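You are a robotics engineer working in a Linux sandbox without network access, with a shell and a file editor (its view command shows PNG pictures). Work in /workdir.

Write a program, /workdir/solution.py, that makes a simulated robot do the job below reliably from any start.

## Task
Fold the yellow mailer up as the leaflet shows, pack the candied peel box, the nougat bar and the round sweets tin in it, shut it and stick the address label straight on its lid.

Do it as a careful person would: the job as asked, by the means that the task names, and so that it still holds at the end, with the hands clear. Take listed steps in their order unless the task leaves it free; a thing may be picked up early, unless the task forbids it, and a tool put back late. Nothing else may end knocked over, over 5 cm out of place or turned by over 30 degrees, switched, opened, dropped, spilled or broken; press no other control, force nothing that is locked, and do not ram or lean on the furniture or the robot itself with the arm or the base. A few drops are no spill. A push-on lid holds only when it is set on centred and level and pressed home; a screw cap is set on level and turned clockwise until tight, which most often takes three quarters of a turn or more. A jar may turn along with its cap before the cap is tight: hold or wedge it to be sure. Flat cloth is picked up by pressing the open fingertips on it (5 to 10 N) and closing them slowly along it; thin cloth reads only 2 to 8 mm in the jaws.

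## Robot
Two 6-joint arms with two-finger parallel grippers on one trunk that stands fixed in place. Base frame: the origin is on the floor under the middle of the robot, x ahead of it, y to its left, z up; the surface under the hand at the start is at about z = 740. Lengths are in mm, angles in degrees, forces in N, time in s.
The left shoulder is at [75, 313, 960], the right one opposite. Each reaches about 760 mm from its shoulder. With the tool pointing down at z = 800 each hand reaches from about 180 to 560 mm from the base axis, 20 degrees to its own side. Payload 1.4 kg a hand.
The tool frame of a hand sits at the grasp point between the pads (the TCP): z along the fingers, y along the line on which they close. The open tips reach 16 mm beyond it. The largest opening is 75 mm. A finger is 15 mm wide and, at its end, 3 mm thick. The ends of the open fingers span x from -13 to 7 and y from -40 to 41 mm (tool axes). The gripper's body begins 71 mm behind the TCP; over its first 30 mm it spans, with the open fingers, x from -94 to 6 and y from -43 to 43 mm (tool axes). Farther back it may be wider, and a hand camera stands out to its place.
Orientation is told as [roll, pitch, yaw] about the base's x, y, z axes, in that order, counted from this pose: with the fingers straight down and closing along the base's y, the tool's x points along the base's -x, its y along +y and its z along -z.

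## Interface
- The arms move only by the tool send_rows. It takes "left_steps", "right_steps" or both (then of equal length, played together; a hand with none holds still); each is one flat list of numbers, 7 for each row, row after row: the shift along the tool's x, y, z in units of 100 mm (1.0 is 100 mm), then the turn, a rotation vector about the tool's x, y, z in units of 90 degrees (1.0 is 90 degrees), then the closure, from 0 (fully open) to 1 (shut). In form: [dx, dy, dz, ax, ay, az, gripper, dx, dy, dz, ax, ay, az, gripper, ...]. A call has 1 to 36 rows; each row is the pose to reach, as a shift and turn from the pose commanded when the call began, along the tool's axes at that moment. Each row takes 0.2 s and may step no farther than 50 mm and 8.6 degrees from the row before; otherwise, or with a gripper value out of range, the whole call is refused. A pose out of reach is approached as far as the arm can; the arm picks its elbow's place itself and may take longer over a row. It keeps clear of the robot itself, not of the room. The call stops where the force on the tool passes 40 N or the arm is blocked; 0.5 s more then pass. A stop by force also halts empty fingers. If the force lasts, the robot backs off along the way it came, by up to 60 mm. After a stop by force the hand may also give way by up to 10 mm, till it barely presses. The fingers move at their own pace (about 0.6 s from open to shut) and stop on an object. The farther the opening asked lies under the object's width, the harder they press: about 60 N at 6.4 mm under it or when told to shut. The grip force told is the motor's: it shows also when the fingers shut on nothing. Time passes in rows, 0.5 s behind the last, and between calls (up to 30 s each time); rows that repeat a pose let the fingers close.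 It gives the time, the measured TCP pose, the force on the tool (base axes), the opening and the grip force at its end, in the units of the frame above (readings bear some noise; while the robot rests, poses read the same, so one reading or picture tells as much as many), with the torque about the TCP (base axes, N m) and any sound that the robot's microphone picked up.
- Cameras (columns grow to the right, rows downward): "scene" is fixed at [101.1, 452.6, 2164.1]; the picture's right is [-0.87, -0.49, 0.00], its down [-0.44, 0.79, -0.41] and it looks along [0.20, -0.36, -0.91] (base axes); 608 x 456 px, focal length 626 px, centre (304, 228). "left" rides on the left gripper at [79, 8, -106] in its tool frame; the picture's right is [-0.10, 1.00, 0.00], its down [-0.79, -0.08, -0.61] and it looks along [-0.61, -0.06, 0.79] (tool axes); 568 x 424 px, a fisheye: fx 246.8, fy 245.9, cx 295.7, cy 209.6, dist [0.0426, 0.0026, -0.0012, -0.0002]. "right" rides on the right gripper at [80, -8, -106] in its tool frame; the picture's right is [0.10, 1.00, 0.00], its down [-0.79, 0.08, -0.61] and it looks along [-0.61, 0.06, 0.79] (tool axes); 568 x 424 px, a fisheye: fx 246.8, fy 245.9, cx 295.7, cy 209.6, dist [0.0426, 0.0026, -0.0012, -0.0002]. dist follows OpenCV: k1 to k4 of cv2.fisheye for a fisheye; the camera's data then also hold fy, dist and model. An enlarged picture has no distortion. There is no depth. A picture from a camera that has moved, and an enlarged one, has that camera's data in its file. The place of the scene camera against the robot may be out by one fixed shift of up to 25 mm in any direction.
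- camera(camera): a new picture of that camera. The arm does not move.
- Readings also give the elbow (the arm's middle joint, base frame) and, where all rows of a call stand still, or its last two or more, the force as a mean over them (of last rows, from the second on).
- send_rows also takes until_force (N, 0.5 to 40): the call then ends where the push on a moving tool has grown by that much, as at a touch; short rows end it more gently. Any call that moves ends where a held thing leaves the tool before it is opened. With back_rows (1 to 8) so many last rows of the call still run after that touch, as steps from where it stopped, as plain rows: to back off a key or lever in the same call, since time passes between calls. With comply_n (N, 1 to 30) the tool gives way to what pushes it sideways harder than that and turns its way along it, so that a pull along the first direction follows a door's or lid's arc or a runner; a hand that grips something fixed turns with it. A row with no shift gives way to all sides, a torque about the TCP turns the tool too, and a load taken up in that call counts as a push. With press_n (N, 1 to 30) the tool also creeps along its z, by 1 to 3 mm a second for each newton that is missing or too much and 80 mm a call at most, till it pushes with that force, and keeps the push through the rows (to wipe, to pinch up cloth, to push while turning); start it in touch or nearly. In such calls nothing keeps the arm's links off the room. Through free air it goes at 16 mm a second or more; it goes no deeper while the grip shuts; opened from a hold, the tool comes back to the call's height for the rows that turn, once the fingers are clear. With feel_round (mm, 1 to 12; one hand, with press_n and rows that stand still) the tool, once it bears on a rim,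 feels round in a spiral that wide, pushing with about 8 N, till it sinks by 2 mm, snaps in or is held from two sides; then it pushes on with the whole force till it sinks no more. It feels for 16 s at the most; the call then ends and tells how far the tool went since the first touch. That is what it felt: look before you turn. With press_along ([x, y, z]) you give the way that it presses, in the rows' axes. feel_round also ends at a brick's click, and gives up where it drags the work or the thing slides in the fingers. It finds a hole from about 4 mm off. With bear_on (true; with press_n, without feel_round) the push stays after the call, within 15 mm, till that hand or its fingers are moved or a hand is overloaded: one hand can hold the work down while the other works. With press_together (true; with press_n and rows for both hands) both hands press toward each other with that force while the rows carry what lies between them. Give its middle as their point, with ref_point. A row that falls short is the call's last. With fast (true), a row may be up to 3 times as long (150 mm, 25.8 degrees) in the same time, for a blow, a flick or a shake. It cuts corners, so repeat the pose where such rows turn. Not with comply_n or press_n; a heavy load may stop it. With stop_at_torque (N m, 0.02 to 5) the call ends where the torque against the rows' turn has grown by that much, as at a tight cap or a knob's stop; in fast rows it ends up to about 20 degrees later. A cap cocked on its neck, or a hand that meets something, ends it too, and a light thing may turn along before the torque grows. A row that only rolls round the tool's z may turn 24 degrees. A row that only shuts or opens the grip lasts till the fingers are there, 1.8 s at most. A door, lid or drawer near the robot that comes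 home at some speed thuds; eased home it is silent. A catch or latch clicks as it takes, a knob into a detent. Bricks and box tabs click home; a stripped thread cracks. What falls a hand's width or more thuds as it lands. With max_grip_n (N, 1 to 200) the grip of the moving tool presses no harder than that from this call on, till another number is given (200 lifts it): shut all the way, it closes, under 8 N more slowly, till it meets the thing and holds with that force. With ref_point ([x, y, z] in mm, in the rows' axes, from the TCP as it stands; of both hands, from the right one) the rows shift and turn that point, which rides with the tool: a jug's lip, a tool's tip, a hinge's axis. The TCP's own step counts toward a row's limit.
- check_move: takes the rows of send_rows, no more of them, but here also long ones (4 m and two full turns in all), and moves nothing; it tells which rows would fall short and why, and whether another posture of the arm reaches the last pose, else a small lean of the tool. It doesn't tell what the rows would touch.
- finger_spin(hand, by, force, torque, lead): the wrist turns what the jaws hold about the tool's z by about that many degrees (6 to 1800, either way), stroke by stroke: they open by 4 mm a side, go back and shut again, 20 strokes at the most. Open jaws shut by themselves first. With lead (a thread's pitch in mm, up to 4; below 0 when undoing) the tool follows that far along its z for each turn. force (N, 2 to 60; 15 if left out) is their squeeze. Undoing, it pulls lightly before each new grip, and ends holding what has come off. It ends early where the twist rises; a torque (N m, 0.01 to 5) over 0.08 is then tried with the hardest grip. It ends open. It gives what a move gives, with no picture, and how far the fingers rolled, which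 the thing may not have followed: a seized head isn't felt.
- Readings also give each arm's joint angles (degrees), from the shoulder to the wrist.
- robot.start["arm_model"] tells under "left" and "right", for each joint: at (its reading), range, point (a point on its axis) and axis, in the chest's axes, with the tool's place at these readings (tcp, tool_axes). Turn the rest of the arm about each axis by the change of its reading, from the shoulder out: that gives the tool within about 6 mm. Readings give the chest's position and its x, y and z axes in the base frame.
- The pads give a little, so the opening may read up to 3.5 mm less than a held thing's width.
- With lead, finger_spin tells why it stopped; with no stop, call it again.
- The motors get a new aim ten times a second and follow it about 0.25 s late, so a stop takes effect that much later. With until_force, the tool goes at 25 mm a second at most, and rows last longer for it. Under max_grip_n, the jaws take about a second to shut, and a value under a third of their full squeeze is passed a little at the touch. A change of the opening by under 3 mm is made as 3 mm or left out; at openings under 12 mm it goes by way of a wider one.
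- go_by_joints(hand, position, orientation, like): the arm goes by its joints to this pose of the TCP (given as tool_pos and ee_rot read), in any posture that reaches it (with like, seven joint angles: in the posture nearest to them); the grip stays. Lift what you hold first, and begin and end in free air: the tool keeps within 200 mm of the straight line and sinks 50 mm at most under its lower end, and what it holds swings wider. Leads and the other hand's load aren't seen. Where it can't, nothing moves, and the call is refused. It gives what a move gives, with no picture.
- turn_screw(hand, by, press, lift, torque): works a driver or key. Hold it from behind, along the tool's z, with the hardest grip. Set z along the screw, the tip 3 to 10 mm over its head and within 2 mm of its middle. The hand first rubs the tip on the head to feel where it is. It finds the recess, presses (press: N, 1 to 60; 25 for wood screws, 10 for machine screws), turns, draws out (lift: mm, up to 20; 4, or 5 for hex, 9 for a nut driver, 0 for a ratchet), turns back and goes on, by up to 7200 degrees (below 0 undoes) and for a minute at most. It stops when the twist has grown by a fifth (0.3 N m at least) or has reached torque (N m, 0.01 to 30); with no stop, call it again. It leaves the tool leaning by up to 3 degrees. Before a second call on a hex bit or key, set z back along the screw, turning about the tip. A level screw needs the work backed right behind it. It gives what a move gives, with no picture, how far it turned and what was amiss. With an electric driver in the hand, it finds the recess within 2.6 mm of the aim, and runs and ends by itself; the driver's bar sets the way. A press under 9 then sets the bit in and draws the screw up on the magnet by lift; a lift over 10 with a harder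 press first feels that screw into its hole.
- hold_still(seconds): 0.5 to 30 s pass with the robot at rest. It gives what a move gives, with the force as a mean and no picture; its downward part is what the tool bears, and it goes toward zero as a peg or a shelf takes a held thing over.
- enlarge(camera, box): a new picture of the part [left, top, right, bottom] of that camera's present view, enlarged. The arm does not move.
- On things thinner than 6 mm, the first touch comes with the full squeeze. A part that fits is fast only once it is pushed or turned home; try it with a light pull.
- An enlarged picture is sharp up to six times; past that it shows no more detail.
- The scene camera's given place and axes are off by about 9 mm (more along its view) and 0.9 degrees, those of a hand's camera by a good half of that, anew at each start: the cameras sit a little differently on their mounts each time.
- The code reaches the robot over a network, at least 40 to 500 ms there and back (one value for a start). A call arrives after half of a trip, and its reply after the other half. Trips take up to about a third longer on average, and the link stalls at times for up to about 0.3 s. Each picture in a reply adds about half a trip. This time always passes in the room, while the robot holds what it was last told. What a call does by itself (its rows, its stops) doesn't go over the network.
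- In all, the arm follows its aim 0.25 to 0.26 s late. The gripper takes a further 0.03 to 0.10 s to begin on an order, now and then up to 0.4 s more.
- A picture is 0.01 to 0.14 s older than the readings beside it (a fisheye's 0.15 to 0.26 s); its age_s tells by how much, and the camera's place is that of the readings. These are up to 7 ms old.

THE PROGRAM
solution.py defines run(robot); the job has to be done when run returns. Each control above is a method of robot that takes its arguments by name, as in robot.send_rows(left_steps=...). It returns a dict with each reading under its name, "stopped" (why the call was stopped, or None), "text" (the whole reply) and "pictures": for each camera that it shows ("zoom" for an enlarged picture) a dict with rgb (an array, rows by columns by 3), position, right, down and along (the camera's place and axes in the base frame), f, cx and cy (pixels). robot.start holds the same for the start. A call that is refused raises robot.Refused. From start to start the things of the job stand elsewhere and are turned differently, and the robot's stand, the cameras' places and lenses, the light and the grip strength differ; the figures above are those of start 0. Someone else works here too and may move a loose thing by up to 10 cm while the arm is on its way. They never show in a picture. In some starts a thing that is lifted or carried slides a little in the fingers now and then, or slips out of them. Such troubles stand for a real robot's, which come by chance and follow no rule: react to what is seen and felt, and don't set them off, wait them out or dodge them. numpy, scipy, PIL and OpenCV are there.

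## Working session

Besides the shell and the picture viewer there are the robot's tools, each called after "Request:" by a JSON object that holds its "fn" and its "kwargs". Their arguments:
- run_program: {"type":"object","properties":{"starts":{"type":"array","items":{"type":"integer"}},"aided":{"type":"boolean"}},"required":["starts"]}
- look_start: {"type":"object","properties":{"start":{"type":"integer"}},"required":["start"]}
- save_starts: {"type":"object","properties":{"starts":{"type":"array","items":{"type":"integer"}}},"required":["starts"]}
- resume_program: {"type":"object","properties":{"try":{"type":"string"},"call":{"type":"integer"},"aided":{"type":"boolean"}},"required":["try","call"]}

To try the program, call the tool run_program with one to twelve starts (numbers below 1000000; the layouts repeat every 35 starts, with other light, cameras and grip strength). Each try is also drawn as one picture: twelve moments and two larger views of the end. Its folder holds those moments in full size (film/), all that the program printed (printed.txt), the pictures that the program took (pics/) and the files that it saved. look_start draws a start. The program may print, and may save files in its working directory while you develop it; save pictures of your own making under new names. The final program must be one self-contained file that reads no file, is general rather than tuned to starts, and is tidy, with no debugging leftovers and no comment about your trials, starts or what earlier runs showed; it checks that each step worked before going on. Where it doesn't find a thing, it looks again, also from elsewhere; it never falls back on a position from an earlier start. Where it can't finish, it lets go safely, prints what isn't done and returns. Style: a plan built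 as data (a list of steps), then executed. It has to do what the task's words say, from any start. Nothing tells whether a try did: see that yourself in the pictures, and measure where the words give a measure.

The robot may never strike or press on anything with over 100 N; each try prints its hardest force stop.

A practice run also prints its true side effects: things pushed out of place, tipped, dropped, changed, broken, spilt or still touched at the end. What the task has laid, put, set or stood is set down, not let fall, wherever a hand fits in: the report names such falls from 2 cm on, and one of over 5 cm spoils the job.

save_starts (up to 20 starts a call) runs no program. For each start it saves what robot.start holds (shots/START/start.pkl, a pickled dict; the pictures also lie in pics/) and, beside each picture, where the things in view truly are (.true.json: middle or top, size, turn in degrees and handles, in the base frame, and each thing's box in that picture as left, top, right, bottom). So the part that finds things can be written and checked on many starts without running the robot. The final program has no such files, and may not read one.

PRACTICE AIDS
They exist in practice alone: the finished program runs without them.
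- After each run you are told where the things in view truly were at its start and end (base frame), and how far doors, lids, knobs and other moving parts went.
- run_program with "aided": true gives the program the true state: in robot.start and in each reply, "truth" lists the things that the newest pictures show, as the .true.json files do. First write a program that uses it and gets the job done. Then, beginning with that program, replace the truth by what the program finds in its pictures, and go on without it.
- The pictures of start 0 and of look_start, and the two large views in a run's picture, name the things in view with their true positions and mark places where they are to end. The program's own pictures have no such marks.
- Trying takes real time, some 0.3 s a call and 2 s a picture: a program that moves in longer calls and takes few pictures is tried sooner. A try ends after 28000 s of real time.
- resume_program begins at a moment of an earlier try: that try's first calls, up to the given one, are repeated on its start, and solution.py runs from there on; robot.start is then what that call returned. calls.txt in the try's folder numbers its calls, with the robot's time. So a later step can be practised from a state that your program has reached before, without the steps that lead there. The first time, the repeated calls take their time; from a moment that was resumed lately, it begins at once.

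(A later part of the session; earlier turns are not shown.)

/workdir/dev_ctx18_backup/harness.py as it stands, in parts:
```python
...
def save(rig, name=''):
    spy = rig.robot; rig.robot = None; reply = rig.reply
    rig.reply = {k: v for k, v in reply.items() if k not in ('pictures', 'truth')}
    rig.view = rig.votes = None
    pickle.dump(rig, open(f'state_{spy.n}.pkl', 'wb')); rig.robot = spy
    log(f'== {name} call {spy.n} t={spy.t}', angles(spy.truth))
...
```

View /workdir/pics/packed.png

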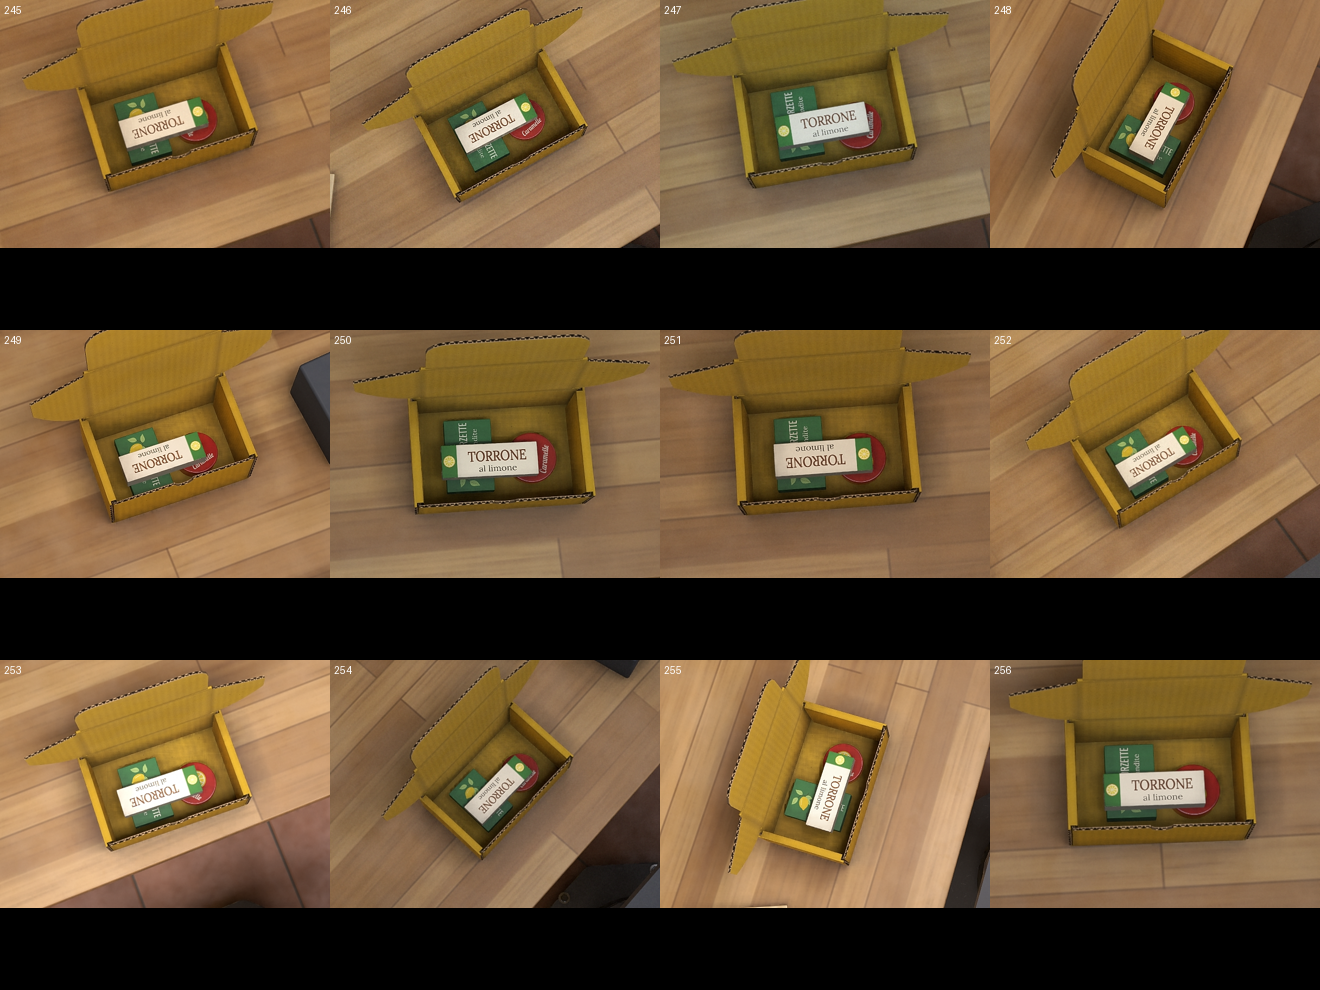

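View /workdir/pics/end.png

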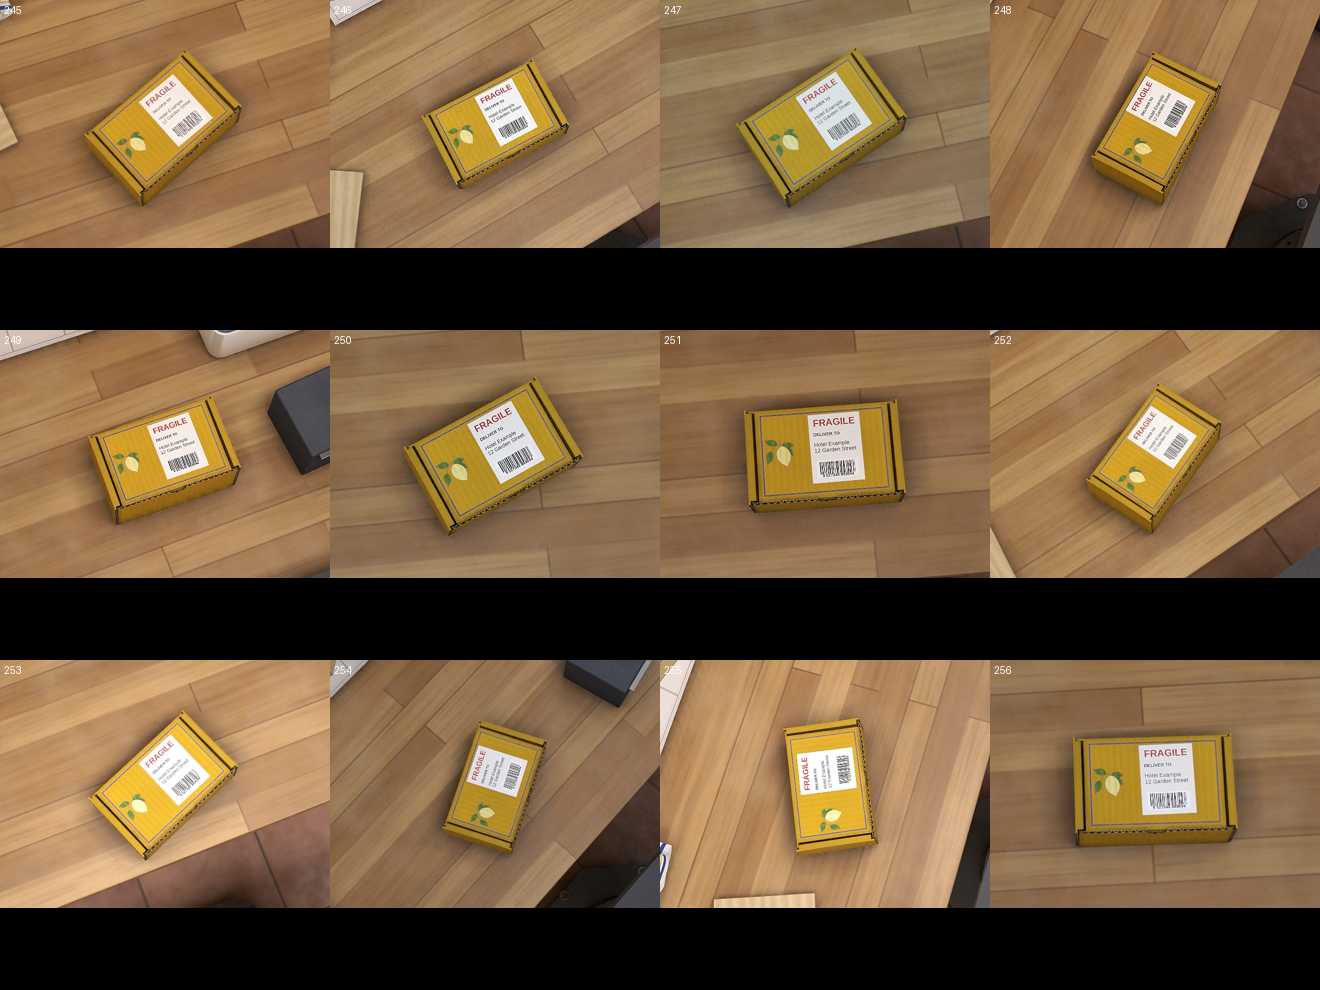

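```bash
cd /workdir && cat > /tmp/c3.py <<'EOF'
import glob,os,sys
from PIL import Image,ImageDraw
W,H=150,112
runs=sys.argv[1:]
S=Image.new('RGB',(9*W,3*len(runs)*H))
for n,r in enumerate(runs):
    ps=sorted(glob.glob(r+'/pics/*.png'),key=lambda p:int(os.path.basename(p).split('_')[0]))
    lefts=[k for k,p in enumerate(ps) if p.endswith('_left.png') and k>30 and k<len(ps)-14]
    sel=ps[lefts[0]-1:lefts[-1]+2][:27]
    for i,p in enumerate(sel):
        im=Image.open(p); im.thumbnail((W,H)); S.paste(im,(i%9*W,(3*n+i//9)*H))
        ImageDraw.Draw(S).text((i%9*W+4,(3*n+i//9)*H+4),r[-3:]+' '+os.path.basename(p)[:-4],fill='white')
S.save('pics/t.png')
EOF
python3 /tmp/c3.py runs/098_start250 runs/098_start253 runs/098_start254
```

```text
(no output)
```

View /workdir/pics/t.png

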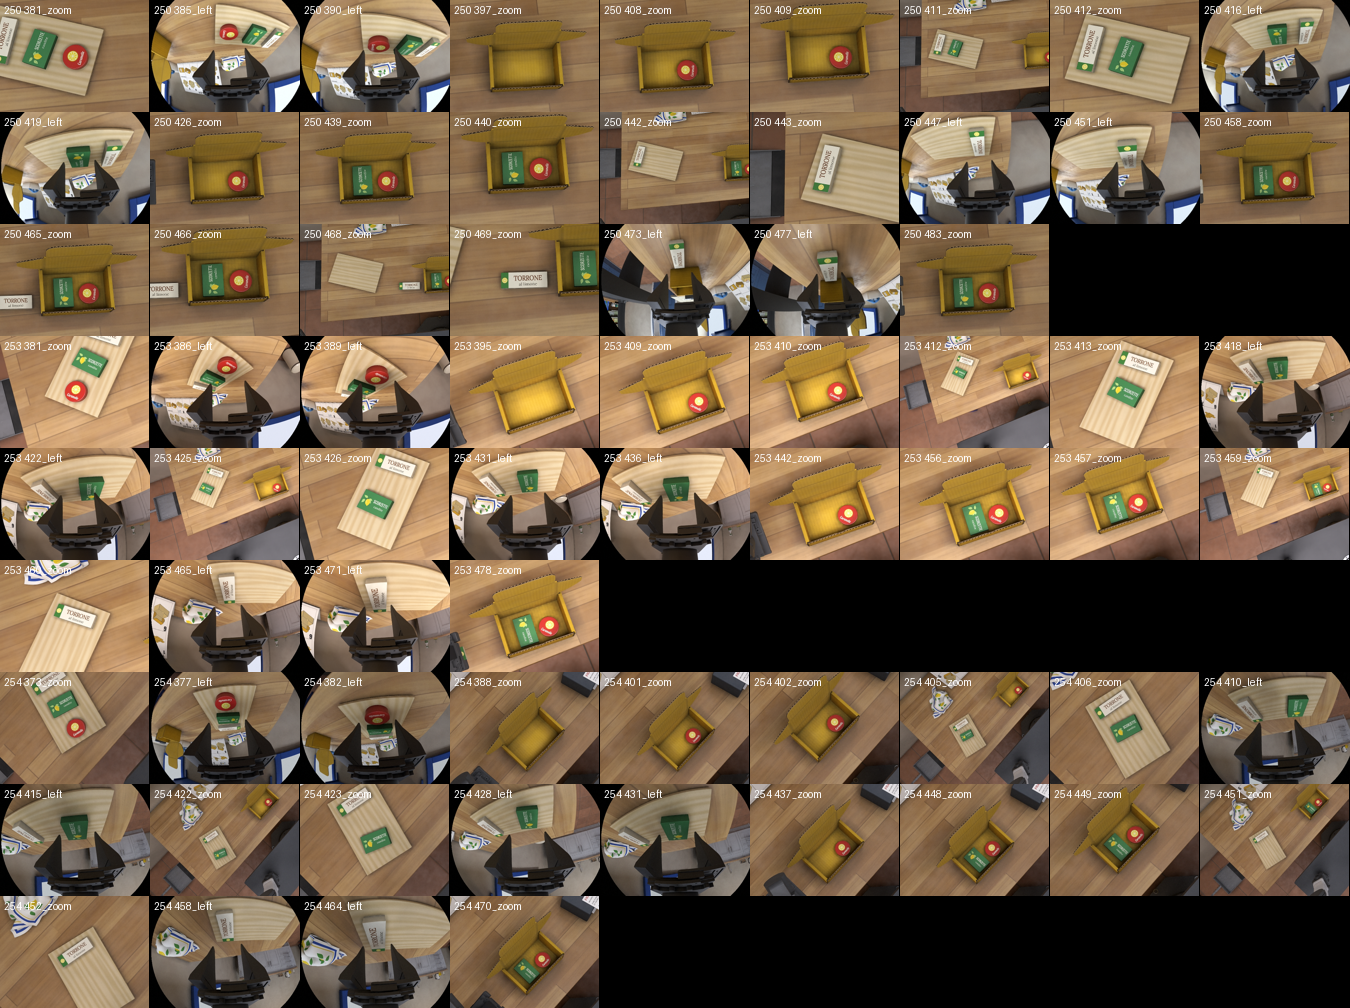

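Request:
{"fn": "run_program", "kwargs": {"starts": [239,240,241,257,258,259,260,261,262,263,264]}}

```text
start 239: the program ran to its end; ended at 1208 s after 593 calls; force stops 0; side effects: none; picture: runs/099_start239/film.png
truly, at the start (base frame, mm): yellow mailer middle [310.0, -18.0, 742.0], turned -111.0 degrees; candied peel box middle [374.0, 350.0, 758.0], turned 32.0 degrees; yellow mailer inside top [314.0, -19.0, 743.0], turned -111.0 degrees; nougat bar middle [326.0, 415.0, 758.0], turned 39.0 degrees; round sweets tin middle [421.0, 286.0, 758.0], turned 36.0 degrees; address label middle [301.0, -368.0, 815.0], turned -103.0 degrees; yellow mailer front wall middle [226.0, 14.0, 741.0], turned to 0.0 degrees (shut 90.0, open 0.0); yellow mailer left inner wall middle [383.0, 172.0, 741.0], turned to -0.0 degrees (shut 90.0, open 0.0); yellow mailer right front ear middle [188.0, -88.0, 741.0], turned to -0.0 degrees (shut 90.0, open 0.0); yellow mailer right outer wall middle [265.0, -135.0, 742.0], turned to -0.0 degrees (shut 90.0, open 0.0); yellow mailer left wall top middle [369.0, 136.0, 742.0], turned to -0.0 degrees (shut 90.0, open 0.0); order board middle [374.0, 350.0, 745.0], turned 36.0 degrees; yellow mailer back wall middle [395.0, -51.0, 742.0], turned to -0.0 degrees (shut 90.0, open 0.0); yellow mailer left front ear middle [266.0, 116.0, 741.0], turned to -0.0 degrees (shut 90.0, open 0.0); yellow mailer left outer wall middle [355.0, 99.0, 742.0], turned to 0.0 degrees (shut 90.0, open 0.0); yellow mailer right wall top middle [251.0, -172.0, 742.0], turned to 0.0 degrees (shut 90.0, open 0.0)
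truly, at the end (base frame, mm): yellow mailer middle [397.0, 17.0, 741.0], turned -90.0 degrees; nougat bar middle [387.0, 20.0, 768.0], turned -91.0 degrees; address label middle [399.0, 3.0, 814.0], turned -90.0 degrees; label feeder middle [343.0, -378.0, 777.0], turned -103.0 degrees; order board middle [374.0, 350.0, 744.0], turned 36.0 degrees; yellow mailer left wall top middle [398.0, 102.0, 815.0], turned to 87.4 degrees (shut 90.0, open 0.0); yellow mailer left front ear middle [367.0, 102.0, 777.0], turned to 89.5 degrees (shut 90.0, open 0.0); blue t-shirt middle [641.0, -400.0, 776.0], its own corners (two of the hem, then the upper outer ends) [[562.0, -405.0, 745.0], [634.0, -397.0, 745.0], [690.0, -499.0, 745.0], [586.0, -324.0, 745.0]], the middle of its top edge [725.0, -423.0, 749.0], 20% lying open
truly, parts that move: yellow mailer front wall turns from 90 (shut) to 0 (open) degrees: 0 at the start, 0 to 138.7 on the way, 89.3 at the end; yellow mailer left inner wall turns from 90 (shut) to 0 (open) degrees: -0 at the start, -0 to 125.5 on the way, 92 at the end; yellow mailer right front ear turns from 90 (shut) to 0 (open) degrees: -0 at the start, -5.4 to 163.6 on the way, 89.7 at the end; yellow mailer right outer wall turns from 90 (shut) to 0 (open) degrees: -0 at the start, -0 to 90.5 on the way, 89.6 at the end; yellow mailer left wall top turns from 90 (shut) to 0 (open) degrees: -0 at the start, -0.4 to 89.6 on the way, 87.4 at the end; yellow mailer back wall turns from 90 (shut) to 0 (open) degrees: -0 at the start, -0 to 139.4 on the way, 91 at the end; yellow mailer left front ear turns from 90 (shut) to 0 (open) degrees: -0 at the start, -5.4 to 156.7 on the way, 89.5 at the end; yellow mailer left outer wall turns from 90 (shut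) to 0 (open) degrees: 0 at the start, 0 to 90.5 on the way, 89.6 at the end
The mailer is folded, packed, shut and labelled.

start 240: the program ran to its end; ended at 1317 s after 583 calls; force stops 0; side effects: none; picture: runs/099_start240/film.png
truly, at the start (base frame, mm): yellow mailer middle [380.0, -89.0, 741.0], turned -116.0 degrees; candied peel box middle [397.0, 297.0, 757.0], turned -65.0 degrees; yellow mailer inside top [384.0, -90.0, 743.0], turned -116.0 degrees; nougat bar middle [467.0, 336.0, 757.0], turned -58.0 degrees; round sweets tin middle [327.0, 258.0, 757.0], turned -61.0 degrees; address label middle [372.0, -456.0, 815.0], turned -62.0 degrees; yellow mailer left front ear middle [348.0, 48.0, 741.0], turned to -0.0 degrees (shut 90.0, open 0.0); yellow mailer right front ear middle [252.0, -148.0, 741.0], turned to -0.0 degrees (shut 90.0, open 0.0); yellow mailer right outer wall middle [325.0, -201.0, 741.0], turned to -0.0 degrees (shut 90.0, open 0.0); yellow mailer front wall middle [299.0, -49.0, 741.0], turned to 0.0 degrees (shut 90.0, open 0.0); yellow mailer left wall top middle [452.0, 59.0, 741.0], turned to 0.0 degrees (shut 90.0, open 0.0); yellow mailer left outer wall middle [435.0, 24.0, 741.0], turned to -0.0 degrees (shut 90.0, open 0.0); yellow mailer left inner wall middle [470.0, 95.0, 741.0], turned to 0.0 degrees (shut 90.0, open 0.0); yellow mailer right wall top middle [308.0, -237.0, 741.0], turned to 0.0 degrees (shut 90.0, open 0.0); yellow mailer right inner wall middle [291.0, -272.0, 741.0], turned to 0.0 degrees (shut 90.0, open 0.0); yellow mailer right back ear middle [413.0, -226.0, 741.0], turned to 0.0 degrees (shut 90.0, open 0.0)
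truly, at the end (base frame, mm): nougat bar middle [388.0, 11.0, 768.0], turned -64.0 degrees; address label middle [411.0, -6.0, 814.0], turned -65.0 degrees; label feeder middle [410.0, -436.0, 777.0], turned -62.0 degrees; order board middle [397.0, 297.0, 744.0], turned -61.0 degrees; yellow mailer left wall top middle [360.0, 90.0, 815.0], turned to 89.5 degrees (shut 90.0, open 0.0)
truly, parts that move: yellow mailer left front ear turns from 90 (shut) to 0 (open) degrees: -0 at the start, -5.7 to 158.6 on the way, 89.5 at the end; yellow mailer right front ear turns from 90 (shut) to 0 (open) degrees: -0 at the start, -5.7 to 163.2 on the way, 89.6 at the end; yellow mailer right outer wall turns from 90 (shut) to 0 (open) degrees: -0 at the start, -0.1 to 90.4 on the way, 89.6 at the end; yellow mailer front wall turns from 90 (shut) to 0 (open) degrees: 0 at the start, 0 to 138.8 on the way, 89.3 at the end; yellow mailer left wall top turns from 90 (shut) to 0 (open) degrees: 0 at the start, -0.4 to 91.9 on the way, 89.5 at the end; yellow mailer left outer wall turns from 90 (shut) to 0 (open) degrees: -0 at the start, -0 to 91.5 on the way, 89.6 at the end; yellow mailer left inner wall turns from 90 (shut) to 0 (open) degrees: 0 at the start, 0 to 126 on the way, 90 at the end; yellow mailer right wall top turns from 90 (shut) to 0 (open) degrees: 0 at the start, -0.2 to 90.2 on the way, 89.1 at the end
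The mailer is folded, packed, shut and labelled.

start 241: the program ran to its end; ended at 1504 s after 714 calls; force stops 2, the hardest at 46 N; side effects: none; picture: runs/099_start241/film.png
truly, at the start (base frame, mm): yellow mailer middle [372.0, 105.0, 741.0], turned -73.0 degrees; candied peel box middle [358.0, 527.0, 757.0], turned 151.0 degrees; yellow mailer inside top [376.0, 107.0, 743.0], turned -73.0 degrees; nougat bar middle [325.0, 454.0, 757.0], turned 158.0 degrees; round sweets tin middle [391.0, 600.0, 757.0], turned 155.0 degrees; address label middle [438.0, -205.0, 815.0], turned -123.0 degrees; yellow mailer front wall middle [286.0, 79.0, 741.0], turned to 0.0 degrees (shut 90.0, open 0.0); yellow mailer right front ear middle [319.0, -25.0, 741.0], turned to -0.0 degrees (shut 90.0, open 0.0); yellow mailer left front ear middle [255.0, 183.0, 741.0], turned to -0.0 degrees (shut 90.0, open 0.0); yellow mailer right outer wall middle [409.0, -14.0, 741.0], turned to -0.0 degrees (shut 90.0, open 0.0); yellow mailer left outer wall middle [336.0, 225.0, 741.0], turned to -0.0 degrees (shut 90.0, open 0.0); yellow mailer right wall top middle [421.0, -52.0, 741.0], turned to 0.0 degrees (shut 90.0, open 0.0); yellow mailer left inner wall middle [312.0, 300.0, 741.0], turned to 0.0 degrees (shut 90.0, open 0.0); yellow mailer back wall middle [459.0, 132.0, 741.0], turned to -0.0 degrees (shut 90.0, open 0.0); yellow mailer left wall top middle [324.0, 263.0, 741.0], turned to 0.0 degrees (shut 90.0, open 0.0); yellow mailer right inner wall middle [432.0, -90.0, 741.0], turned to 0.0 degrees (shut 90.0, open 0.0)
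truly, at the end (base frame, mm): yellow mailer middle [404.0, 13.0, 741.0], turned -91.0 degrees; address label middle [408.0, -8.0, 814.0], turned -89.0 degrees; order board middle [359.0, 528.0, 744.0], turned 156.0 degrees; label feeder middle [474.0, -228.0, 777.0], turned -123.0 degrees; yellow mailer left wall top middle [405.0, 98.0, 815.0], turned to 88.3 degrees (shut 90.0, open 0.0); yellow mailer left front ear middle [375.0, 99.0, 777.0], turned to 89.5 degrees (shut 90.0, open 0.0); yellow mailer left outer wall middle [405.0, 102.0, 778.0], turned to 89.6 degrees (shut 90.0, open 0.0)
truly, parts that move: yellow mailer front wall turns from 90 (shut) to 0 (open) degrees: 0 at the start, 0 to 138.7 on the way, 89.3 at the end; yellow mailer right front ear turns from 90 (shut) to 0 (open) degrees: -0 at the start, -5.5 to 163.7 on the way, 89.5 at the end; yellow mailer left front ear turns from 90 (shut) to 0 (open) degrees: -0 at the start, -5.5 to 169.2 on the way, 89.5 at the end; yellow mailer right outer wall turns from 90 (shut) to 0 (open) degrees: -0 at the start, -0.3 to 90.4 on the way, 89.6 at the end; yellow mailer left outer wall turns from 90 (shut) to 0 (open) degrees: -0 at the start, -0 to 91 on the way, 89.6 at the end; yellow mailer right wall top turns from 90 (shut) to 0 (open) degrees: 0 at the start, -0.2 to 89.8 on the way, 88.5 at the end; yellow mailer left inner wall turns from 90 (shut) to 0 (open) degrees: 0 at the start, 0 to 124.4 on the way, 91.1 at the end; yellow mailer back wall turns from 90 (shut) to 0 (open) degrees: -0 at the start, -0.1 to 140.1 on the way, 91 at the end
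The mailer is folded, packed, shut and labelled.

start 257: the program ran to its end; ended at 1219 s after 588 calls; force stops 0; side effects: none; picture: runs/099_start257/film.png
truly, at the start (base frame, mm): yellow mailer middle [369.0, -47.0, 741.0], turned -120.0 degrees; candied peel box middle [438.0, 334.0, 757.0], turned 175.0 degrees; yellow mailer inside top [372.0, -49.0, 743.0], turned -120.0 degrees; nougat bar middle [436.0, 254.0, 757.0], turned -178.0 degrees; round sweets tin middle [440.0, 414.0, 757.0], turned 179.0 degrees; address label middle [327.0, -414.0, 815.0], turned -68.0 degrees; label feeder middle [367.0, -398.0, 777.0], turned -68.0 degrees; yellow mailer left front ear middle [346.0, 92.0, 741.0], turned to -0.0 degrees (shut 90.0, open 0.0); yellow mailer left inner wall middle [470.0, 130.0, 741.0], turned to 0.0 degrees (shut 90.0, open 0.0); yellow mailer left wall top middle [451.0, 96.0, 741.0], turned to 0.0 degrees (shut 90.0, open 0.0); order board middle [438.0, 334.0, 744.0], turned 179.0 degrees; yellow mailer left outer wall middle [431.0, 62.0, 741.0], turned to -0.0 degrees (shut 90.0, open 0.0); yellow mailer front wall middle [291.0, -2.0, 741.0], turned to 0.0 degrees (shut 90.0, open 0.0); yellow mailer right inner wall middle [267.0, -224.0, 741.0], turned to 0.0 degrees (shut 90.0, open 0.0); yellow mailer left back ear middle [500.0, 3.0, 741.0], turned to 0.0 degrees (shut 90.0, open 0.0); yellow mailer right wall top middle [287.0, -190.0, 741.0], turned to 0.0 degrees (shut 90.0, open 0.0)
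truly, at the end (base frame, mm): yellow mailer middle [415.0, 19.0, 741.0], turned -67.0 degrees; yellow mailer inside top [419.0, 20.0, 743.0], turned -67.0 degrees; nougat bar middle [405.0, 25.0, 768.0], turned 113.0 degrees; address label middle [424.0, 0.0, 814.0], turned -67.0 degrees; label feeder middle [367.0, -398.0, 777.0], turned -68.0 degrees; order board middle [439.0, 334.0, 744.0], turned 179.0 degrees; yellow mailer left wall top middle [382.0, 97.0, 815.0], turned to 88.0 degrees (shut 90.0, open 0.0)
truly, parts that move: yellow mailer left front ear turns from 90 (shut) to 0 (open) degrees: -0 at the start, -6.7 to 156.1 on the way, 89.5 at the end; yellow mailer left inner wall turns from 90 (shut) to 0 (open) degrees: 0 at the start, 0 to 124 on the way, 91.4 at the end; yellow mailer left wall top turns from 90 (shut) to 0 (open) degrees: 0 at the start, -0.5 to 90.1 on the way, 88 at the end; yellow mailer left outer wall turns from 90 (shut) to 0 (open) degrees: -0 at the start, -0 to 90.5 on the way, 89.6 at the end; yellow mailer front wall turns from 90 (shut) to 0 (open) degrees: 0 at the start, 0 to 139.7 on the way, 89.3 at the end; yellow mailer right inner wall turns from 90 (shut) to 0 (open) degrees: 0 at the start, 0 to 133.3 on the way, 90 at the end; yellow mailer left back ear turns from 90 (shut) to 0 (open) degrees: 0 at the start, -5.9 to 146.5 on the way, 89.5 at the end; yellow mailer right wall top turns from 90 (shut) to 0 (open) degrees: 0 at the start, -0.4 to 90 on the way, 89.4 at the end
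The mailer is folded, packed, shut and labelled.

start 258: the program ran to its end; ended at 1142 s after 580 calls; force stops 0; side effects: none; picture: runs/099_start258/film.png
truly, at the start (base frame, mm): yellow mailer middle [372.0, 76.0, 741.0], turned -75.0 degrees; candied peel box middle [433.0, 459.0, 757.0], turned -62.0 degrees; yellow mailer inside top [376.0, 77.0, 743.0], turned -75.0 degrees; nougat bar middle [501.0, 502.0, 757.0], turned -55.0 degrees; round sweets tin middle [365.0, 417.0, 757.0], turned -58.0 degrees; address label middle [346.0, -302.0, 815.0], turned -90.0 degrees; yellow mailer front wall middle [286.0, 52.0, 741.0], turned to 0.0 degrees (shut 90.0, open 0.0); yellow mailer right front ear middle [316.0, -53.0, 741.0], turned to -0.0 degrees (shut 90.0, open 0.0); yellow mailer left front ear middle [258.0, 157.0, 741.0], turned to -0.0 degrees (shut 90.0, open 0.0); yellow mailer right outer wall middle [406.0, -45.0, 741.0], turned to -0.0 degrees (shut 90.0, open 0.0); yellow mailer right wall top middle [416.0, -83.0, 741.0], turned to 0.0 degrees (shut 90.0, open 0.0); yellow mailer left outer wall middle [339.0, 196.0, 741.0], turned to -0.0 degrees (shut 90.0, open 0.0); yellow mailer back wall middle [460.0, 100.0, 741.0], turned to -0.0 degrees (shut 90.0, open 0.0); yellow mailer right inner wall middle [427.0, -121.0, 741.0], turned to 0.0 degrees (shut 90.0, open 0.0); yellow mailer left wall top middle [329.0, 235.0, 741.0], turned to 0.0 degrees (shut 90.0, open 0.0); yellow mailer right back ear middle [487.0, -6.0, 741.0], turned to 0.0 degrees (shut 90.0, open 0.0)
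truly, at the end (base frame, mm): yellow mailer middle [408.0, 14.0, 741.0], turned -89.0 degrees; nougat bar middle [399.0, 18.0, 768.0], turned -90.0 degrees; address label middle [412.0, -3.0, 814.0], turned -89.0 degrees; label feeder middle [389.0, -302.0, 777.0], turned -90.0 degrees; order board middle [433.0, 459.0, 744.0], turned -58.0 degrees; yellow mailer left wall top middle [407.0, 99.0, 815.0], turned to 89.6 degrees (shut 90.0, open 0.0); yellow mailer left front ear middle [377.0, 98.0, 777.0], turned to 89.5 degrees (shut 90.0, open 0.0)
truly, parts that move: yellow mailer front wall turns from 90 (shut) to 0 (open) degrees: 0 at the start, 0 to 138.3 on the way, 89.3 at the end; yellow mailer right front ear turns from 90 (shut) to 0 (open) degrees: -0 at the start, -4.8 to 163.1 on the way, 89.6 at the end; yellow mailer left front ear turns from 90 (shut) to 0 (open) degrees: -0 at the start, -4.8 to 162.7 on the way, 89.5 at the end; yellow mailer right outer wall turns from 90 (shut) to 0 (open) degrees: -0 at the start, -0 to 90.4 on the way, 89.6 at the end; yellow mailer right wall top turns from 90 (shut) to 0 (open) degrees: 0 at the start, -0.4 to 90.2 on the way, 89.8 at the end; yellow mailer left outer wall turns from 90 (shut) to 0 (open) degrees: -0 at the start, -0 to 90.4 on the way, 89.6 at the end; yellow mailer back wall turns from 90 (shut) to 0 (open) degrees: -0 at the start, -0 to 139.8 on the way, 91 at the end; yellow mailer right inner wall turns from 90 (shut) to 0 (open) degrees: 0 at the start, 0 to 132.9 on the way, 89.6 at the end
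The mailer is folded, packed, shut and labelled.

start 259: the program ran to its end; ended at 1305 s after 621 calls; force stops 0; side effects: none; picture: runs/099_start259/film.png
truly, at the start (base frame, mm): yellow mailer middle [435.0, -54.0, 741.0], turned -87.0 degrees; candied peel box middle [536.0, 330.0, 757.0], turned -19.0 degrees; yellow mailer inside top [439.0, -54.0, 743.0], turned -87.0 degrees; nougat bar middle [556.0, 408.0, 757.0], turned -12.0 degrees; round sweets tin middle [516.0, 253.0, 757.0], turned -15.0 degrees; address label middle [438.0, -421.0, 815.0], turned -90.0 degrees; label feeder middle [481.0, -421.0, 777.0], turned -90.0 degrees; yellow mailer right inner wall middle [446.0, -258.0, 741.0], turned to 0.0 degrees (shut 90.0, open 0.0); yellow mailer right wall top middle [444.0, -219.0, 741.0], turned to 0.0 degrees (shut 90.0, open 0.0); yellow mailer right front ear middle [352.0, -168.0, 741.0], turned to -0.0 degrees (shut 90.0, open 0.0); yellow mailer right outer wall middle [442.0, -179.0, 741.0], turned to -0.0 degrees (shut 90.0, open 0.0); order board middle [536.0, 330.0, 744.0], turned -15.0 degrees; yellow mailer right back ear middle [530.0, -158.0, 741.0], turned to 0.0 degrees (shut 90.0, open 0.0); blue t-shirt middle [741.0, -401.0, 776.0], its own corners (two of the hem, then the upper outer ends) [[662.0, -405.0, 745.0], [734.0, -397.0, 745.0], [790.0, -499.0, 745.0], [686.0, -324.0, 745.0]], the middle of its top edge [825.0, -424.0, 749.0], 20% lying open; t-shirt basket middle [738.0, -410.0, 775.0], turned -90.0 degrees
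truly, at the end (base frame, mm): yellow mailer middle [397.0, 23.0, 741.0], turned -89.0 degrees; nougat bar middle [387.0, 25.0, 768.0], turned -90.0 degrees; address label middle [398.0, 3.0, 814.0], turned -89.0 degrees; label feeder middle [481.0, -421.0, 777.0], turned -90.0 degrees; order board middle [536.0, 330.0, 744.0], turned -15.0 degrees; yellow mailer left wall top middle [395.0, 108.0, 815.0], turned to 89.4 degrees (shut 90.0, open 0.0); yellow mailer left outer wall middle [395.0, 111.0, 778.0], turned to 89.6 degrees (shut 90.0, open 0.0); yellow mailer left inner wall middle [395.0, 104.0, 779.0], turned to 90.0 degrees (shut 90.0, open 0.0); yellow mailer left lid wing middle [398.0, 99.0, 785.0], turned to 92.4 degrees (shut 90.0, open 0.0)
truly, parts that move: yellow mailer right inner wall turns from 90 (shut) to 0 (open) degrees: 0 at the start, 0 to 132.1 on the way, 89.7 at the end; yellow mailer right wall top turns from 90 (shut) to 0 (open) degrees: 0 at the start, -0.5 to 90.1 on the way, 89.7 at the end; yellow mailer right front ear turns from 90 (shut) to 0 (open) degrees: -0 at the start, -5.3 to 163.2 on the way, 89.6 at the end; yellow mailer right outer wall turns from 90 (shut) to 0 (open) degrees: -0 at the start, -0 to 90.4 on the way, 89.6 at the end; yellow mailer right back ear turns from 90 (shut) to 0 (open) degrees: 0 at the start, -7 to 157.7 on the way, 89.5 at the end; yellow mailer left inner wall turns from 90 (shut) to 0 (open) degrees: 0 at the start, 0 to 126.4 on the way, 90 at the end; yellow mailer left outer wall turns from 90 (shut) to 0 (open) degrees: -0 at the start, -0 to 91.2 on the way, 89.6 at the end; yellow mailer left wall top turns from 90 (shut) to 0 (open) degrees: 0 at the start, -0.4 to 90.8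 on the way, 89.4 at the end
The mailer is folded, packed, shut and labelled.

start 260: the program ran to its end; ended at 1145 s after 559 calls; force stops 0; side effects: none; picture: runs/099_start260/film.png
truly, at the start (base frame, mm): yellow mailer middle [365.0, 0.0, 741.0], turned -78.0 degrees; candied peel box middle [430.0, 344.0, 757.0], turned 8.0 degrees; yellow mailer inside top [369.0, 1.0, 743.0], turned -78.0 degrees; nougat bar middle [413.0, 422.0, 757.0], turned 15.0 degrees; round sweets tin middle [446.0, 266.0, 757.0], turned 12.0 degrees; address label middle [344.0, -397.0, 815.0], turned -119.0 degrees; label feeder middle [381.0, -418.0, 777.0], turned -119.0 degrees; yellow mailer left inner wall middle [324.0, 200.0, 741.0], turned to 0.0 degrees (shut 90.0, open 0.0); yellow mailer left wall top middle [332.0, 162.0, 741.0], turned to 0.0 degrees (shut 90.0, open 0.0); yellow mailer left outer wall middle [340.0, 123.0, 741.0], turned to -0.0 degrees (shut 90.0, open 0.0); yellow mailer left back ear middle [431.0, 125.0, 741.0], turned to 0.0 degrees (shut 90.0, open 0.0); yellow mailer left front ear middle [256.0, 89.0, 741.0], turned to -0.0 degrees (shut 90.0, open 0.0); order board middle [430.0, 344.0, 744.0], turned 12.0 degrees; yellow mailer left lid wing middle [519.0, 138.0, 741.0], turned to 0.0 degrees (shut 90.0, open 0.0); yellow mailer right inner wall middle [407.0, -199.0, 741.0], turned to 0.0 degrees (shut 90.0, open 0.0); yellow mailer back wall middle [454.0, 19.0, 741.0], turned to -0.0 degrees (shut 90.0, open 0.0)
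truly, at the end (base frame, mm): yellow mailer middle [397.0, 11.0, 741.0], turned -91.0 degrees; nougat bar middle [390.0, 16.0, 768.0], turned -91.0 degrees; address label middle [399.0, -10.0, 814.0], turned -91.0 degrees; label feeder middle [381.0, -418.0, 777.0], turned -119.0 degrees; order board middle [430.0, 344.0, 744.0], turned 12.0 degrees; yellow mailer left wall top middle [398.0, 97.0, 815.0], turned to 88.0 degrees (shut 90.0, open 0.0); yellow mailer left outer wall middle [398.0, 100.0, 778.0], turned to 89.6 degrees (shut 90.0, open 0.0); yellow mailer left inner wall middle [398.0, 93.0, 779.0], turned to 91.4 degrees (shut 90.0, open 0.0); yellow mailer left lid wing middle [400.0, 89.0, 785.0], turned to 89.4 degrees (shut 90.0, open 0.0)
truly, parts that move: yellow mailer left inner wall turns from 90 (shut) to 0 (open) degrees: 0 at the start, 0 to 125.2 on the way, 91.4 at the end; yellow mailer left wall top turns from 90 (shut) to 0 (open) degrees: 0 at the start, -0.4 to 89.9 on the way, 88 at the end; yellow mailer left outer wall turns from 90 (shut) to 0 (open) degrees: -0 at the start, -0 to 90.5 on the way, 89.6 at the end; yellow mailer left back ear turns from 90 (shut) to 0 (open) degrees: 0 at the start, -6.4 to 146.6 on the way, 89.5 at the end; yellow mailer left front ear turns from 90 (shut) to 0 (open) degrees: -0 at the start, -5.7 to 171.6 on the way, 89.5 at the end; yellow mailer left lid wing turns from 90 (shut) to 0 (open) degrees: 0 at the start, 0 to 151.8 on the way, 89.4 at the end; yellow mailer right inner wall turns from 90 (shut) to 0 (open) degrees: 0 at the start, 0 to 132.3 on the way, 89.8 at the end; yellow mailer back wall turns from 90 (shut) to 0 (open) degrees: -0 at the start, -0 to 139 on the way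, 91 at the end
The mailer is folded, packed, shut and labelled.

start 261: the program ran to its end; ended at 1129 s after 490 calls; force stops 0; side effects: none; picture: runs/099_start261/film.png
truly, at the start (base frame, mm): yellow mailer middle [357.0, 28.0, 741.0], turned -124.0 degrees; candied peel box middle [391.0, 392.0, 757.0], turned -80.0 degrees; yellow mailer inside top [361.0, 26.0, 743.0], turned -124.0 degrees; nougat bar middle [469.0, 412.0, 757.0], turned -73.0 degrees; round sweets tin middle [313.0, 373.0, 757.0], turned -76.0 degrees; address label middle [276.0, -376.0, 815.0], turned -100.0 degrees; yellow mailer right outer wall middle [288.0, -76.0, 741.0], turned to -0.0 degrees (shut 90.0, open 0.0); yellow mailer right wall top middle [265.0, -109.0, 741.0], turned to 0.0 degrees (shut 90.0, open 0.0); yellow mailer right front ear middle [223.0, -13.0, 741.0], turned to -0.0 degrees (shut 90.0, open 0.0); yellow mailer right inner wall middle [243.0, -142.0, 741.0], turned to 0.0 degrees (shut 90.0, open 0.0); order board middle [391.0, 392.0, 744.0], turned -76.0 degrees; yellow mailer right back ear middle [370.0, -112.0, 741.0], turned to 0.0 degrees (shut 90.0, open 0.0); yellow mailer left front ear middle [344.0, 168.0, 741.0], turned to -0.0 degrees (shut 90.0, open 0.0); yellow mailer front wall middle [282.0, 78.0, 741.0], turned to 0.0 degrees (shut 90.0, open 0.0); yellow mailer left inner wall middle [471.0, 197.0, 741.0], turned to 0.0 degrees (shut 90.0, open 0.0); yellow mailer back wall middle [433.0, -23.0, 741.0], turned to -0.0 degrees (shut 90.0, open 0.0)
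truly, at the end (base frame, mm): yellow mailer middle [398.0, 11.0, 741.0], turned -97.0 degrees; candied peel box middle [397.0, 38.0, 751.0], turned 171.0 degrees; yellow mailer inside top [402.0, 10.0, 743.0], turned -97.0 degrees; nougat bar middle [396.0, 10.0, 768.0], turned -95.0 degrees; round sweets tin middle [385.0, -24.0, 751.0], turned -19.0 degrees; address label middle [276.0, -376.0, 815.0], turned -100.0 degrees; label feeder middle [319.0, -384.0, 777.0], turned -100.0 degrees; order board middle [391.0, 392.0, 744.0], turned -76.0 degrees; yellow mailer left wall top middle [409.0, 95.0, 815.0], turned to 89.5 degrees (shut 90.0, open 0.0); yellow mailer left front ear middle [378.0, 99.0, 777.0], turned to 89.5 degrees (shut 90.0, open 0.0); yellow mailer left lid wing middle [464.0, 107.0, 866.0], turned to 1.2 degrees (shut 90.0, open 0.0)
truly, parts that move: yellow mailer right outer wall turns from 90 (shut) to 0 (open) degrees: -0 at the start, -0.1 to 90.4 on the way, 89.6 at the end; yellow mailer right wall top turns from 90 (shut) to 0 (open) degrees: 0 at the start, -0.4 to 90.4 on the way, 89.4 at the end; yellow mailer right front ear turns from 90 (shut) to 0 (open) degrees: -0 at the start, -6.6 to 162.9 on the way, 89.5 at the end; yellow mailer right inner wall turns from 90 (shut) to 0 (open) degrees: 0 at the start, 0 to 131.6 on the way, 90 at the end; yellow mailer right back ear turns from 90 (shut) to 0 (open) degrees: 0 at the start, -6.7 to 160.5 on the way, 89.5 at the end; yellow mailer left front ear turns from 90 (shut) to 0 (open) degrees: -0 at the start, -6.6 to 172 on the way, 89.5 at the end; yellow mailer front wall turns from 90 (shut) to 0 (open) degrees: 0 at the start, 0 to 139.4 on the way, 89.4 at the end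; yellow mailer left inner wall turns from 90 (shut) to 0 (open) degrees: 0 at the start, 0 to 124.7 on the way, 89.9 at the end
Could not fold the lid's left wing in: the left arm is too short for its path. Not done: fold the lid's left wing in; let go of the front wall; tuck the lid in; press the lid home; lay the address label on the lid; press the label down

start 262: the program ran to its end; ended at 1379 s after 586 calls; force stops 0; side effects: none; picture: runs/099_start262/film.png
truly, at the start (base frame, mm): yellow mailer middle [339.0, 13.0, 741.0], turned -68.0 degrees; candied peel box middle [352.0, 367.0, 757.0], turned -109.0 degrees; yellow mailer inside top [343.0, 14.0, 743.0], turned -68.0 degrees; nougat bar middle [430.0, 346.0, 757.0], turned -102.0 degrees; round sweets tin middle [275.0, 388.0, 757.0], turned -105.0 degrees; address label middle [287.0, -336.0, 815.0], turned -120.0 degrees; yellow mailer front wall middle [255.0, -21.0, 741.0], turned to 0.0 degrees (shut 90.0, open 0.0); yellow mailer right front ear middle [297.0, -121.0, 741.0], turned to -0.0 degrees (shut 90.0, open 0.0); yellow mailer right outer wall middle [386.0, -103.0, 741.0], turned to -0.0 degrees (shut 90.0, open 0.0); yellow mailer left front ear middle [216.0, 81.0, 741.0], turned to -0.0 degrees (shut 90.0, open 0.0); yellow mailer right wall top middle [401.0, -140.0, 741.0], turned to 0.0 degrees (shut 90.0, open 0.0); yellow mailer left outer wall middle [293.0, 129.0, 741.0], turned to -0.0 degrees (shut 90.0, open 0.0); yellow mailer back wall middle [423.0, 47.0, 741.0], turned to -0.0 degrees (shut 90.0, open 0.0); yellow mailer left inner wall middle [263.0, 202.0, 741.0], turned to 0.0 degrees (shut 90.0, open 0.0); yellow mailer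 right back ear middle [462.0, -55.0, 741.0], turned to 0.0 degrees (shut 90.0, open 0.0); yellow mailer left wall top middle [278.0, 166.0, 741.0], turned to 0.0 degrees (shut 90.0, open 0.0)
truly, at the end (base frame, mm): yellow mailer middle [402.0, 17.0, 741.0], turned -88.0 degrees; nougat bar middle [395.0, 19.0, 768.0], turned 91.0 degrees; address label middle [407.0, -2.0, 814.0], turned -88.0 degrees; label feeder middle [324.0, -357.0, 777.0], turned -120.0 degrees; order board middle [353.0, 367.0, 744.0], turned -105.0 degrees; yellow mailer left wall top middle [399.0, 102.0, 815.0], turned to 88.5 degrees (shut 90.0, open 0.0)
truly, parts that move: yellow mailer front wall turns from 90 (shut) to 0 (open) degrees: 0 at the start, 0 to 139.6 on the way, 89.3 at the end; yellow mailer right front ear turns from 90 (shut) to 0 (open) degrees: -0 at the start, -6.7 to 162.7 on the way, 89.7 at the end; yellow mailer right outer wall turns from 90 (shut) to 0 (open) degrees: -0 at the start, -0 to 90.4 on the way, 89.6 at the end; yellow mailer left front ear turns from 90 (shut) to 0 (open) degrees: -0 at the start, -6.7 to 166.8 on the way, 89.5 at the end; yellow mailer right wall top turns from 90 (shut) to 0 (open) degrees: 0 at the start, -0.4 to 90.7 on the way, 89.8 at the end; yellow mailer left outer wall turns from 90 (shut) to 0 (open) degrees: -0 at the start, -0 to 91.4 on the way, 89.6 at the end; yellow mailer back wall turns from 90 (shut) to 0 (open) degrees: -0 at the start, -0 to 139.8 on the way, 91 at the end; yellow mailer left inner wall turns from 90 (shut) to 0 (open) degrees: 0 at the start, 0 to 125.8 on the way, 91 at the end
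The mailer is folded, packed, shut and labelled.

start 263: the program ran to its end; ended at 1141 s after 562 calls; force stops 0; side effects: none; picture: runs/099_start263/film.png
truly, at the start (base frame, mm): yellow mailer middle [387.0, -3.0, 741.0], turned -113.0 degrees; candied peel box middle [334.0, 364.0, 757.0], turned 102.0 degrees; yellow mailer inside top [390.0, -5.0, 743.0], turned -113.0 degrees; nougat bar middle [257.0, 342.0, 757.0], turned 109.0 degrees; round sweets tin middle [411.0, 386.0, 757.0], turned 106.0 degrees; address label middle [371.0, -424.0, 815.0], turned -82.0 degrees; label feeder middle [413.0, -418.0, 777.0], turned -82.0 degrees; yellow mailer right inner wall middle [306.0, -191.0, 741.0], turned to 0.0 degrees (shut 90.0, open 0.0); order board middle [334.0, 364.0, 744.0], turned 106.0 degrees; yellow mailer left front ear middle [348.0, 132.0, 741.0], turned to -0.0 degrees (shut 90.0, open 0.0); yellow mailer right wall top middle [321.0, -155.0, 741.0], turned to 0.0 degrees (shut 90.0, open 0.0); yellow mailer left inner wall middle [468.0, 184.0, 741.0], turned to 0.0 degrees (shut 90.0, open 0.0); yellow mailer left wall top middle [452.0, 148.0, 741.0], turned to 0.0 degrees (shut 90.0, open 0.0); yellow mailer left outer wall middle [436.0, 111.0, 741.0], turned to -0.0 degrees (shut 90.0, open 0.0); yellow mailer right outer wall middle [337.0, -118.0, 741.0], turned to -0.0 degrees (shut 90.0, open 0.0); yellow mailer right back ear middle [425.0, -139.0, 741.0], turned to 0.0 degrees (shut 90.0, open 0.0)
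truly, at the end (base frame, mm): nougat bar middle [411.0, 20.0, 768.0], turned 117.0 degrees; address label middle [431.0, -3.0, 814.0], turned -64.0 degrees; label feeder middle [413.0, -418.0, 777.0], turned -82.0 degrees; order board middle [334.0, 364.0, 744.0], turned 106.0 degrees; yellow mailer left wall top middle [384.0, 91.0, 815.0], turned to 89.7 degrees (shut 90.0, open 0.0)
truly, parts that move: yellow mailer right inner wall turns from 90 (shut) to 0 (open) degrees: 0 at the start, 0 to 132.2 on the way, 90.1 at the end; yellow mailer left front ear turns from 90 (shut) to 0 (open) degrees: -0 at the start, -6.7 to 163 on the way, 89.7 at the end; yellow mailer right wall top turns from 90 (shut) to 0 (open) degrees: 0 at the start, -0.3 to 90.4 on the way, 89.4 at the end; yellow mailer left inner wall turns from 90 (shut) to 0 (open) degrees: 0 at the start, 0 to 125.3 on the way, 89.7 at the end; yellow mailer left wall top turns from 90 (shut) to 0 (open) degrees: 0 at the start, -0.4 to 91.6 on the way, 89.7 at the end; yellow mailer left outer wall turns from 90 (shut) to 0 (open) degrees: -0 at the start, -0 to 91.3 on the way, 89.6 at the end; yellow mailer right outer wall turns from 90 (shut) to 0 (open) degrees: -0 at the start, -0 to 90.4 on the way, 89.6 at the end; yellow mailer right back ear turns from 90 (shut) to 0 (open) degrees: 0 at the start, -7 to 159.2 on the way, 89.5 at the end
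The mailer is folded, packed, shut and labelled.

start 264: the program ran to its end; ended at 1178 s after 537 calls; force stops 0; side effects: none; picture: runs/099_start264/film.png
truly, at the start (base frame, mm): yellow mailer middle [382.0, -4.0, 741.0], turned -62.0 degrees; candied peel box middle [371.0, 425.0, 757.0], turned 115.0 degrees; yellow mailer inside top [386.0, -3.0, 743.0], turned -62.0 degrees; nougat bar middle [301.0, 386.0, 757.0], turned 122.0 degrees; round sweets tin middle [441.0, 464.0, 757.0], turned 119.0 degrees; address label middle [437.0, -338.0, 815.0], turned -95.0 degrees; yellow mailer front wall middle [302.0, -46.0, 741.0], turned to 0.0 degrees (shut 90.0, open 0.0); yellow mailer left front ear middle [253.0, 51.0, 741.0], turned to -0.0 degrees (shut 90.0, open 0.0); yellow mailer left inner wall middle [288.0, 177.0, 741.0], turned to 0.0 degrees (shut 90.0, open 0.0); yellow mailer left wall top middle [306.0, 142.0, 741.0], turned to 0.0 degrees (shut 90.0, open 0.0); yellow mailer left outer wall middle [324.0, 106.0, 741.0], turned to -0.0 degrees (shut 90.0, open 0.0); yellow mailer right front ear middle [354.0, -142.0, 741.0], turned to -0.0 degrees (shut 90.0, open 0.0); yellow mailer left back ear middle [411.0, 133.0, 741.0], turned to 0.0 degrees (shut 90.0, open 0.0); order board middle [371.0, 425.0, 744.0], turned 119.0 degrees; yellow mailer right outer wall middle [440.0, -115.0, 741.0], turned to -0.0 degrees (shut 90.0, open 0.0); yellow mailer back wall middle [463.0, 38.0, 741.0], turned to -0.0 degrees (shut 90.0, open 0.0)
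truly, at the end (base frame, mm): yellow mailer middle [400.0, 28.0, 741.0], turned -87.0 degrees; nougat bar middle [394.0, 31.0, 768.0], turned 93.0 degrees; address label middle [405.0, 8.0, 814.0], turned -87.0 degrees; order board middle [371.0, 425.0, 744.0], turned 119.0 degrees; label feeder middle [480.0, -342.0, 777.0], turned -95.0 degrees; yellow mailer left wall top middle [395.0, 113.0, 815.0], turned to 89.1 degrees (shut 90.0, open 0.0); yellow mailer left front ear middle [365.0, 111.0, 777.0], turned to 89.7 degrees (shut 90.0, open 0.0); yellow mailer left outer wall middle [395.0, 117.0, 778.0], turned to 89.6 degrees (shut 90.0, open 0.0)
truly, parts that move: yellow mailer front wall turns from 90 (shut) to 0 (open) degrees: 0 at the start, 0 to 139.2 on the way, 89.3 at the end; yellow mailer left front ear turns from 90 (shut) to 0 (open) degrees: -0 at the start, -6.3 to 167.4 on the way, 89.7 at the end; yellow mailer left inner wall turns from 90 (shut) to 0 (open) degrees: 0 at the start, 0 to 127.2 on the way, 90.4 at the end; yellow mailer left wall top turns from 90 (shut) to 0 (open) degrees: 0 at the start, -0.6 to 91.2 on the way, 89.1 at the end; yellow mailer left outer wall turns from 90 (shut) to 0 (open) degrees: -0 at the start, -0 to 90.9 on the way, 89.6 at the end; yellow mailer right front ear turns from 90 (shut) to 0 (open) degrees: -0 at the start, -6.3 to 162.5 on the way, 89.7 at the end; yellow mailer left back ear turns from 90 (shut) to 0 (open) degrees: 0 at the start, -7.7 to 149.4 on the way, 89.5 at the end; yellow mailer right outer wall turns from 90 (shut) to 0 (open) degrees: -0 at the start, -0.1 to 90.4 on the way, 89.6 at the end
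The mailer is folded, packed, shut and labelled.
```

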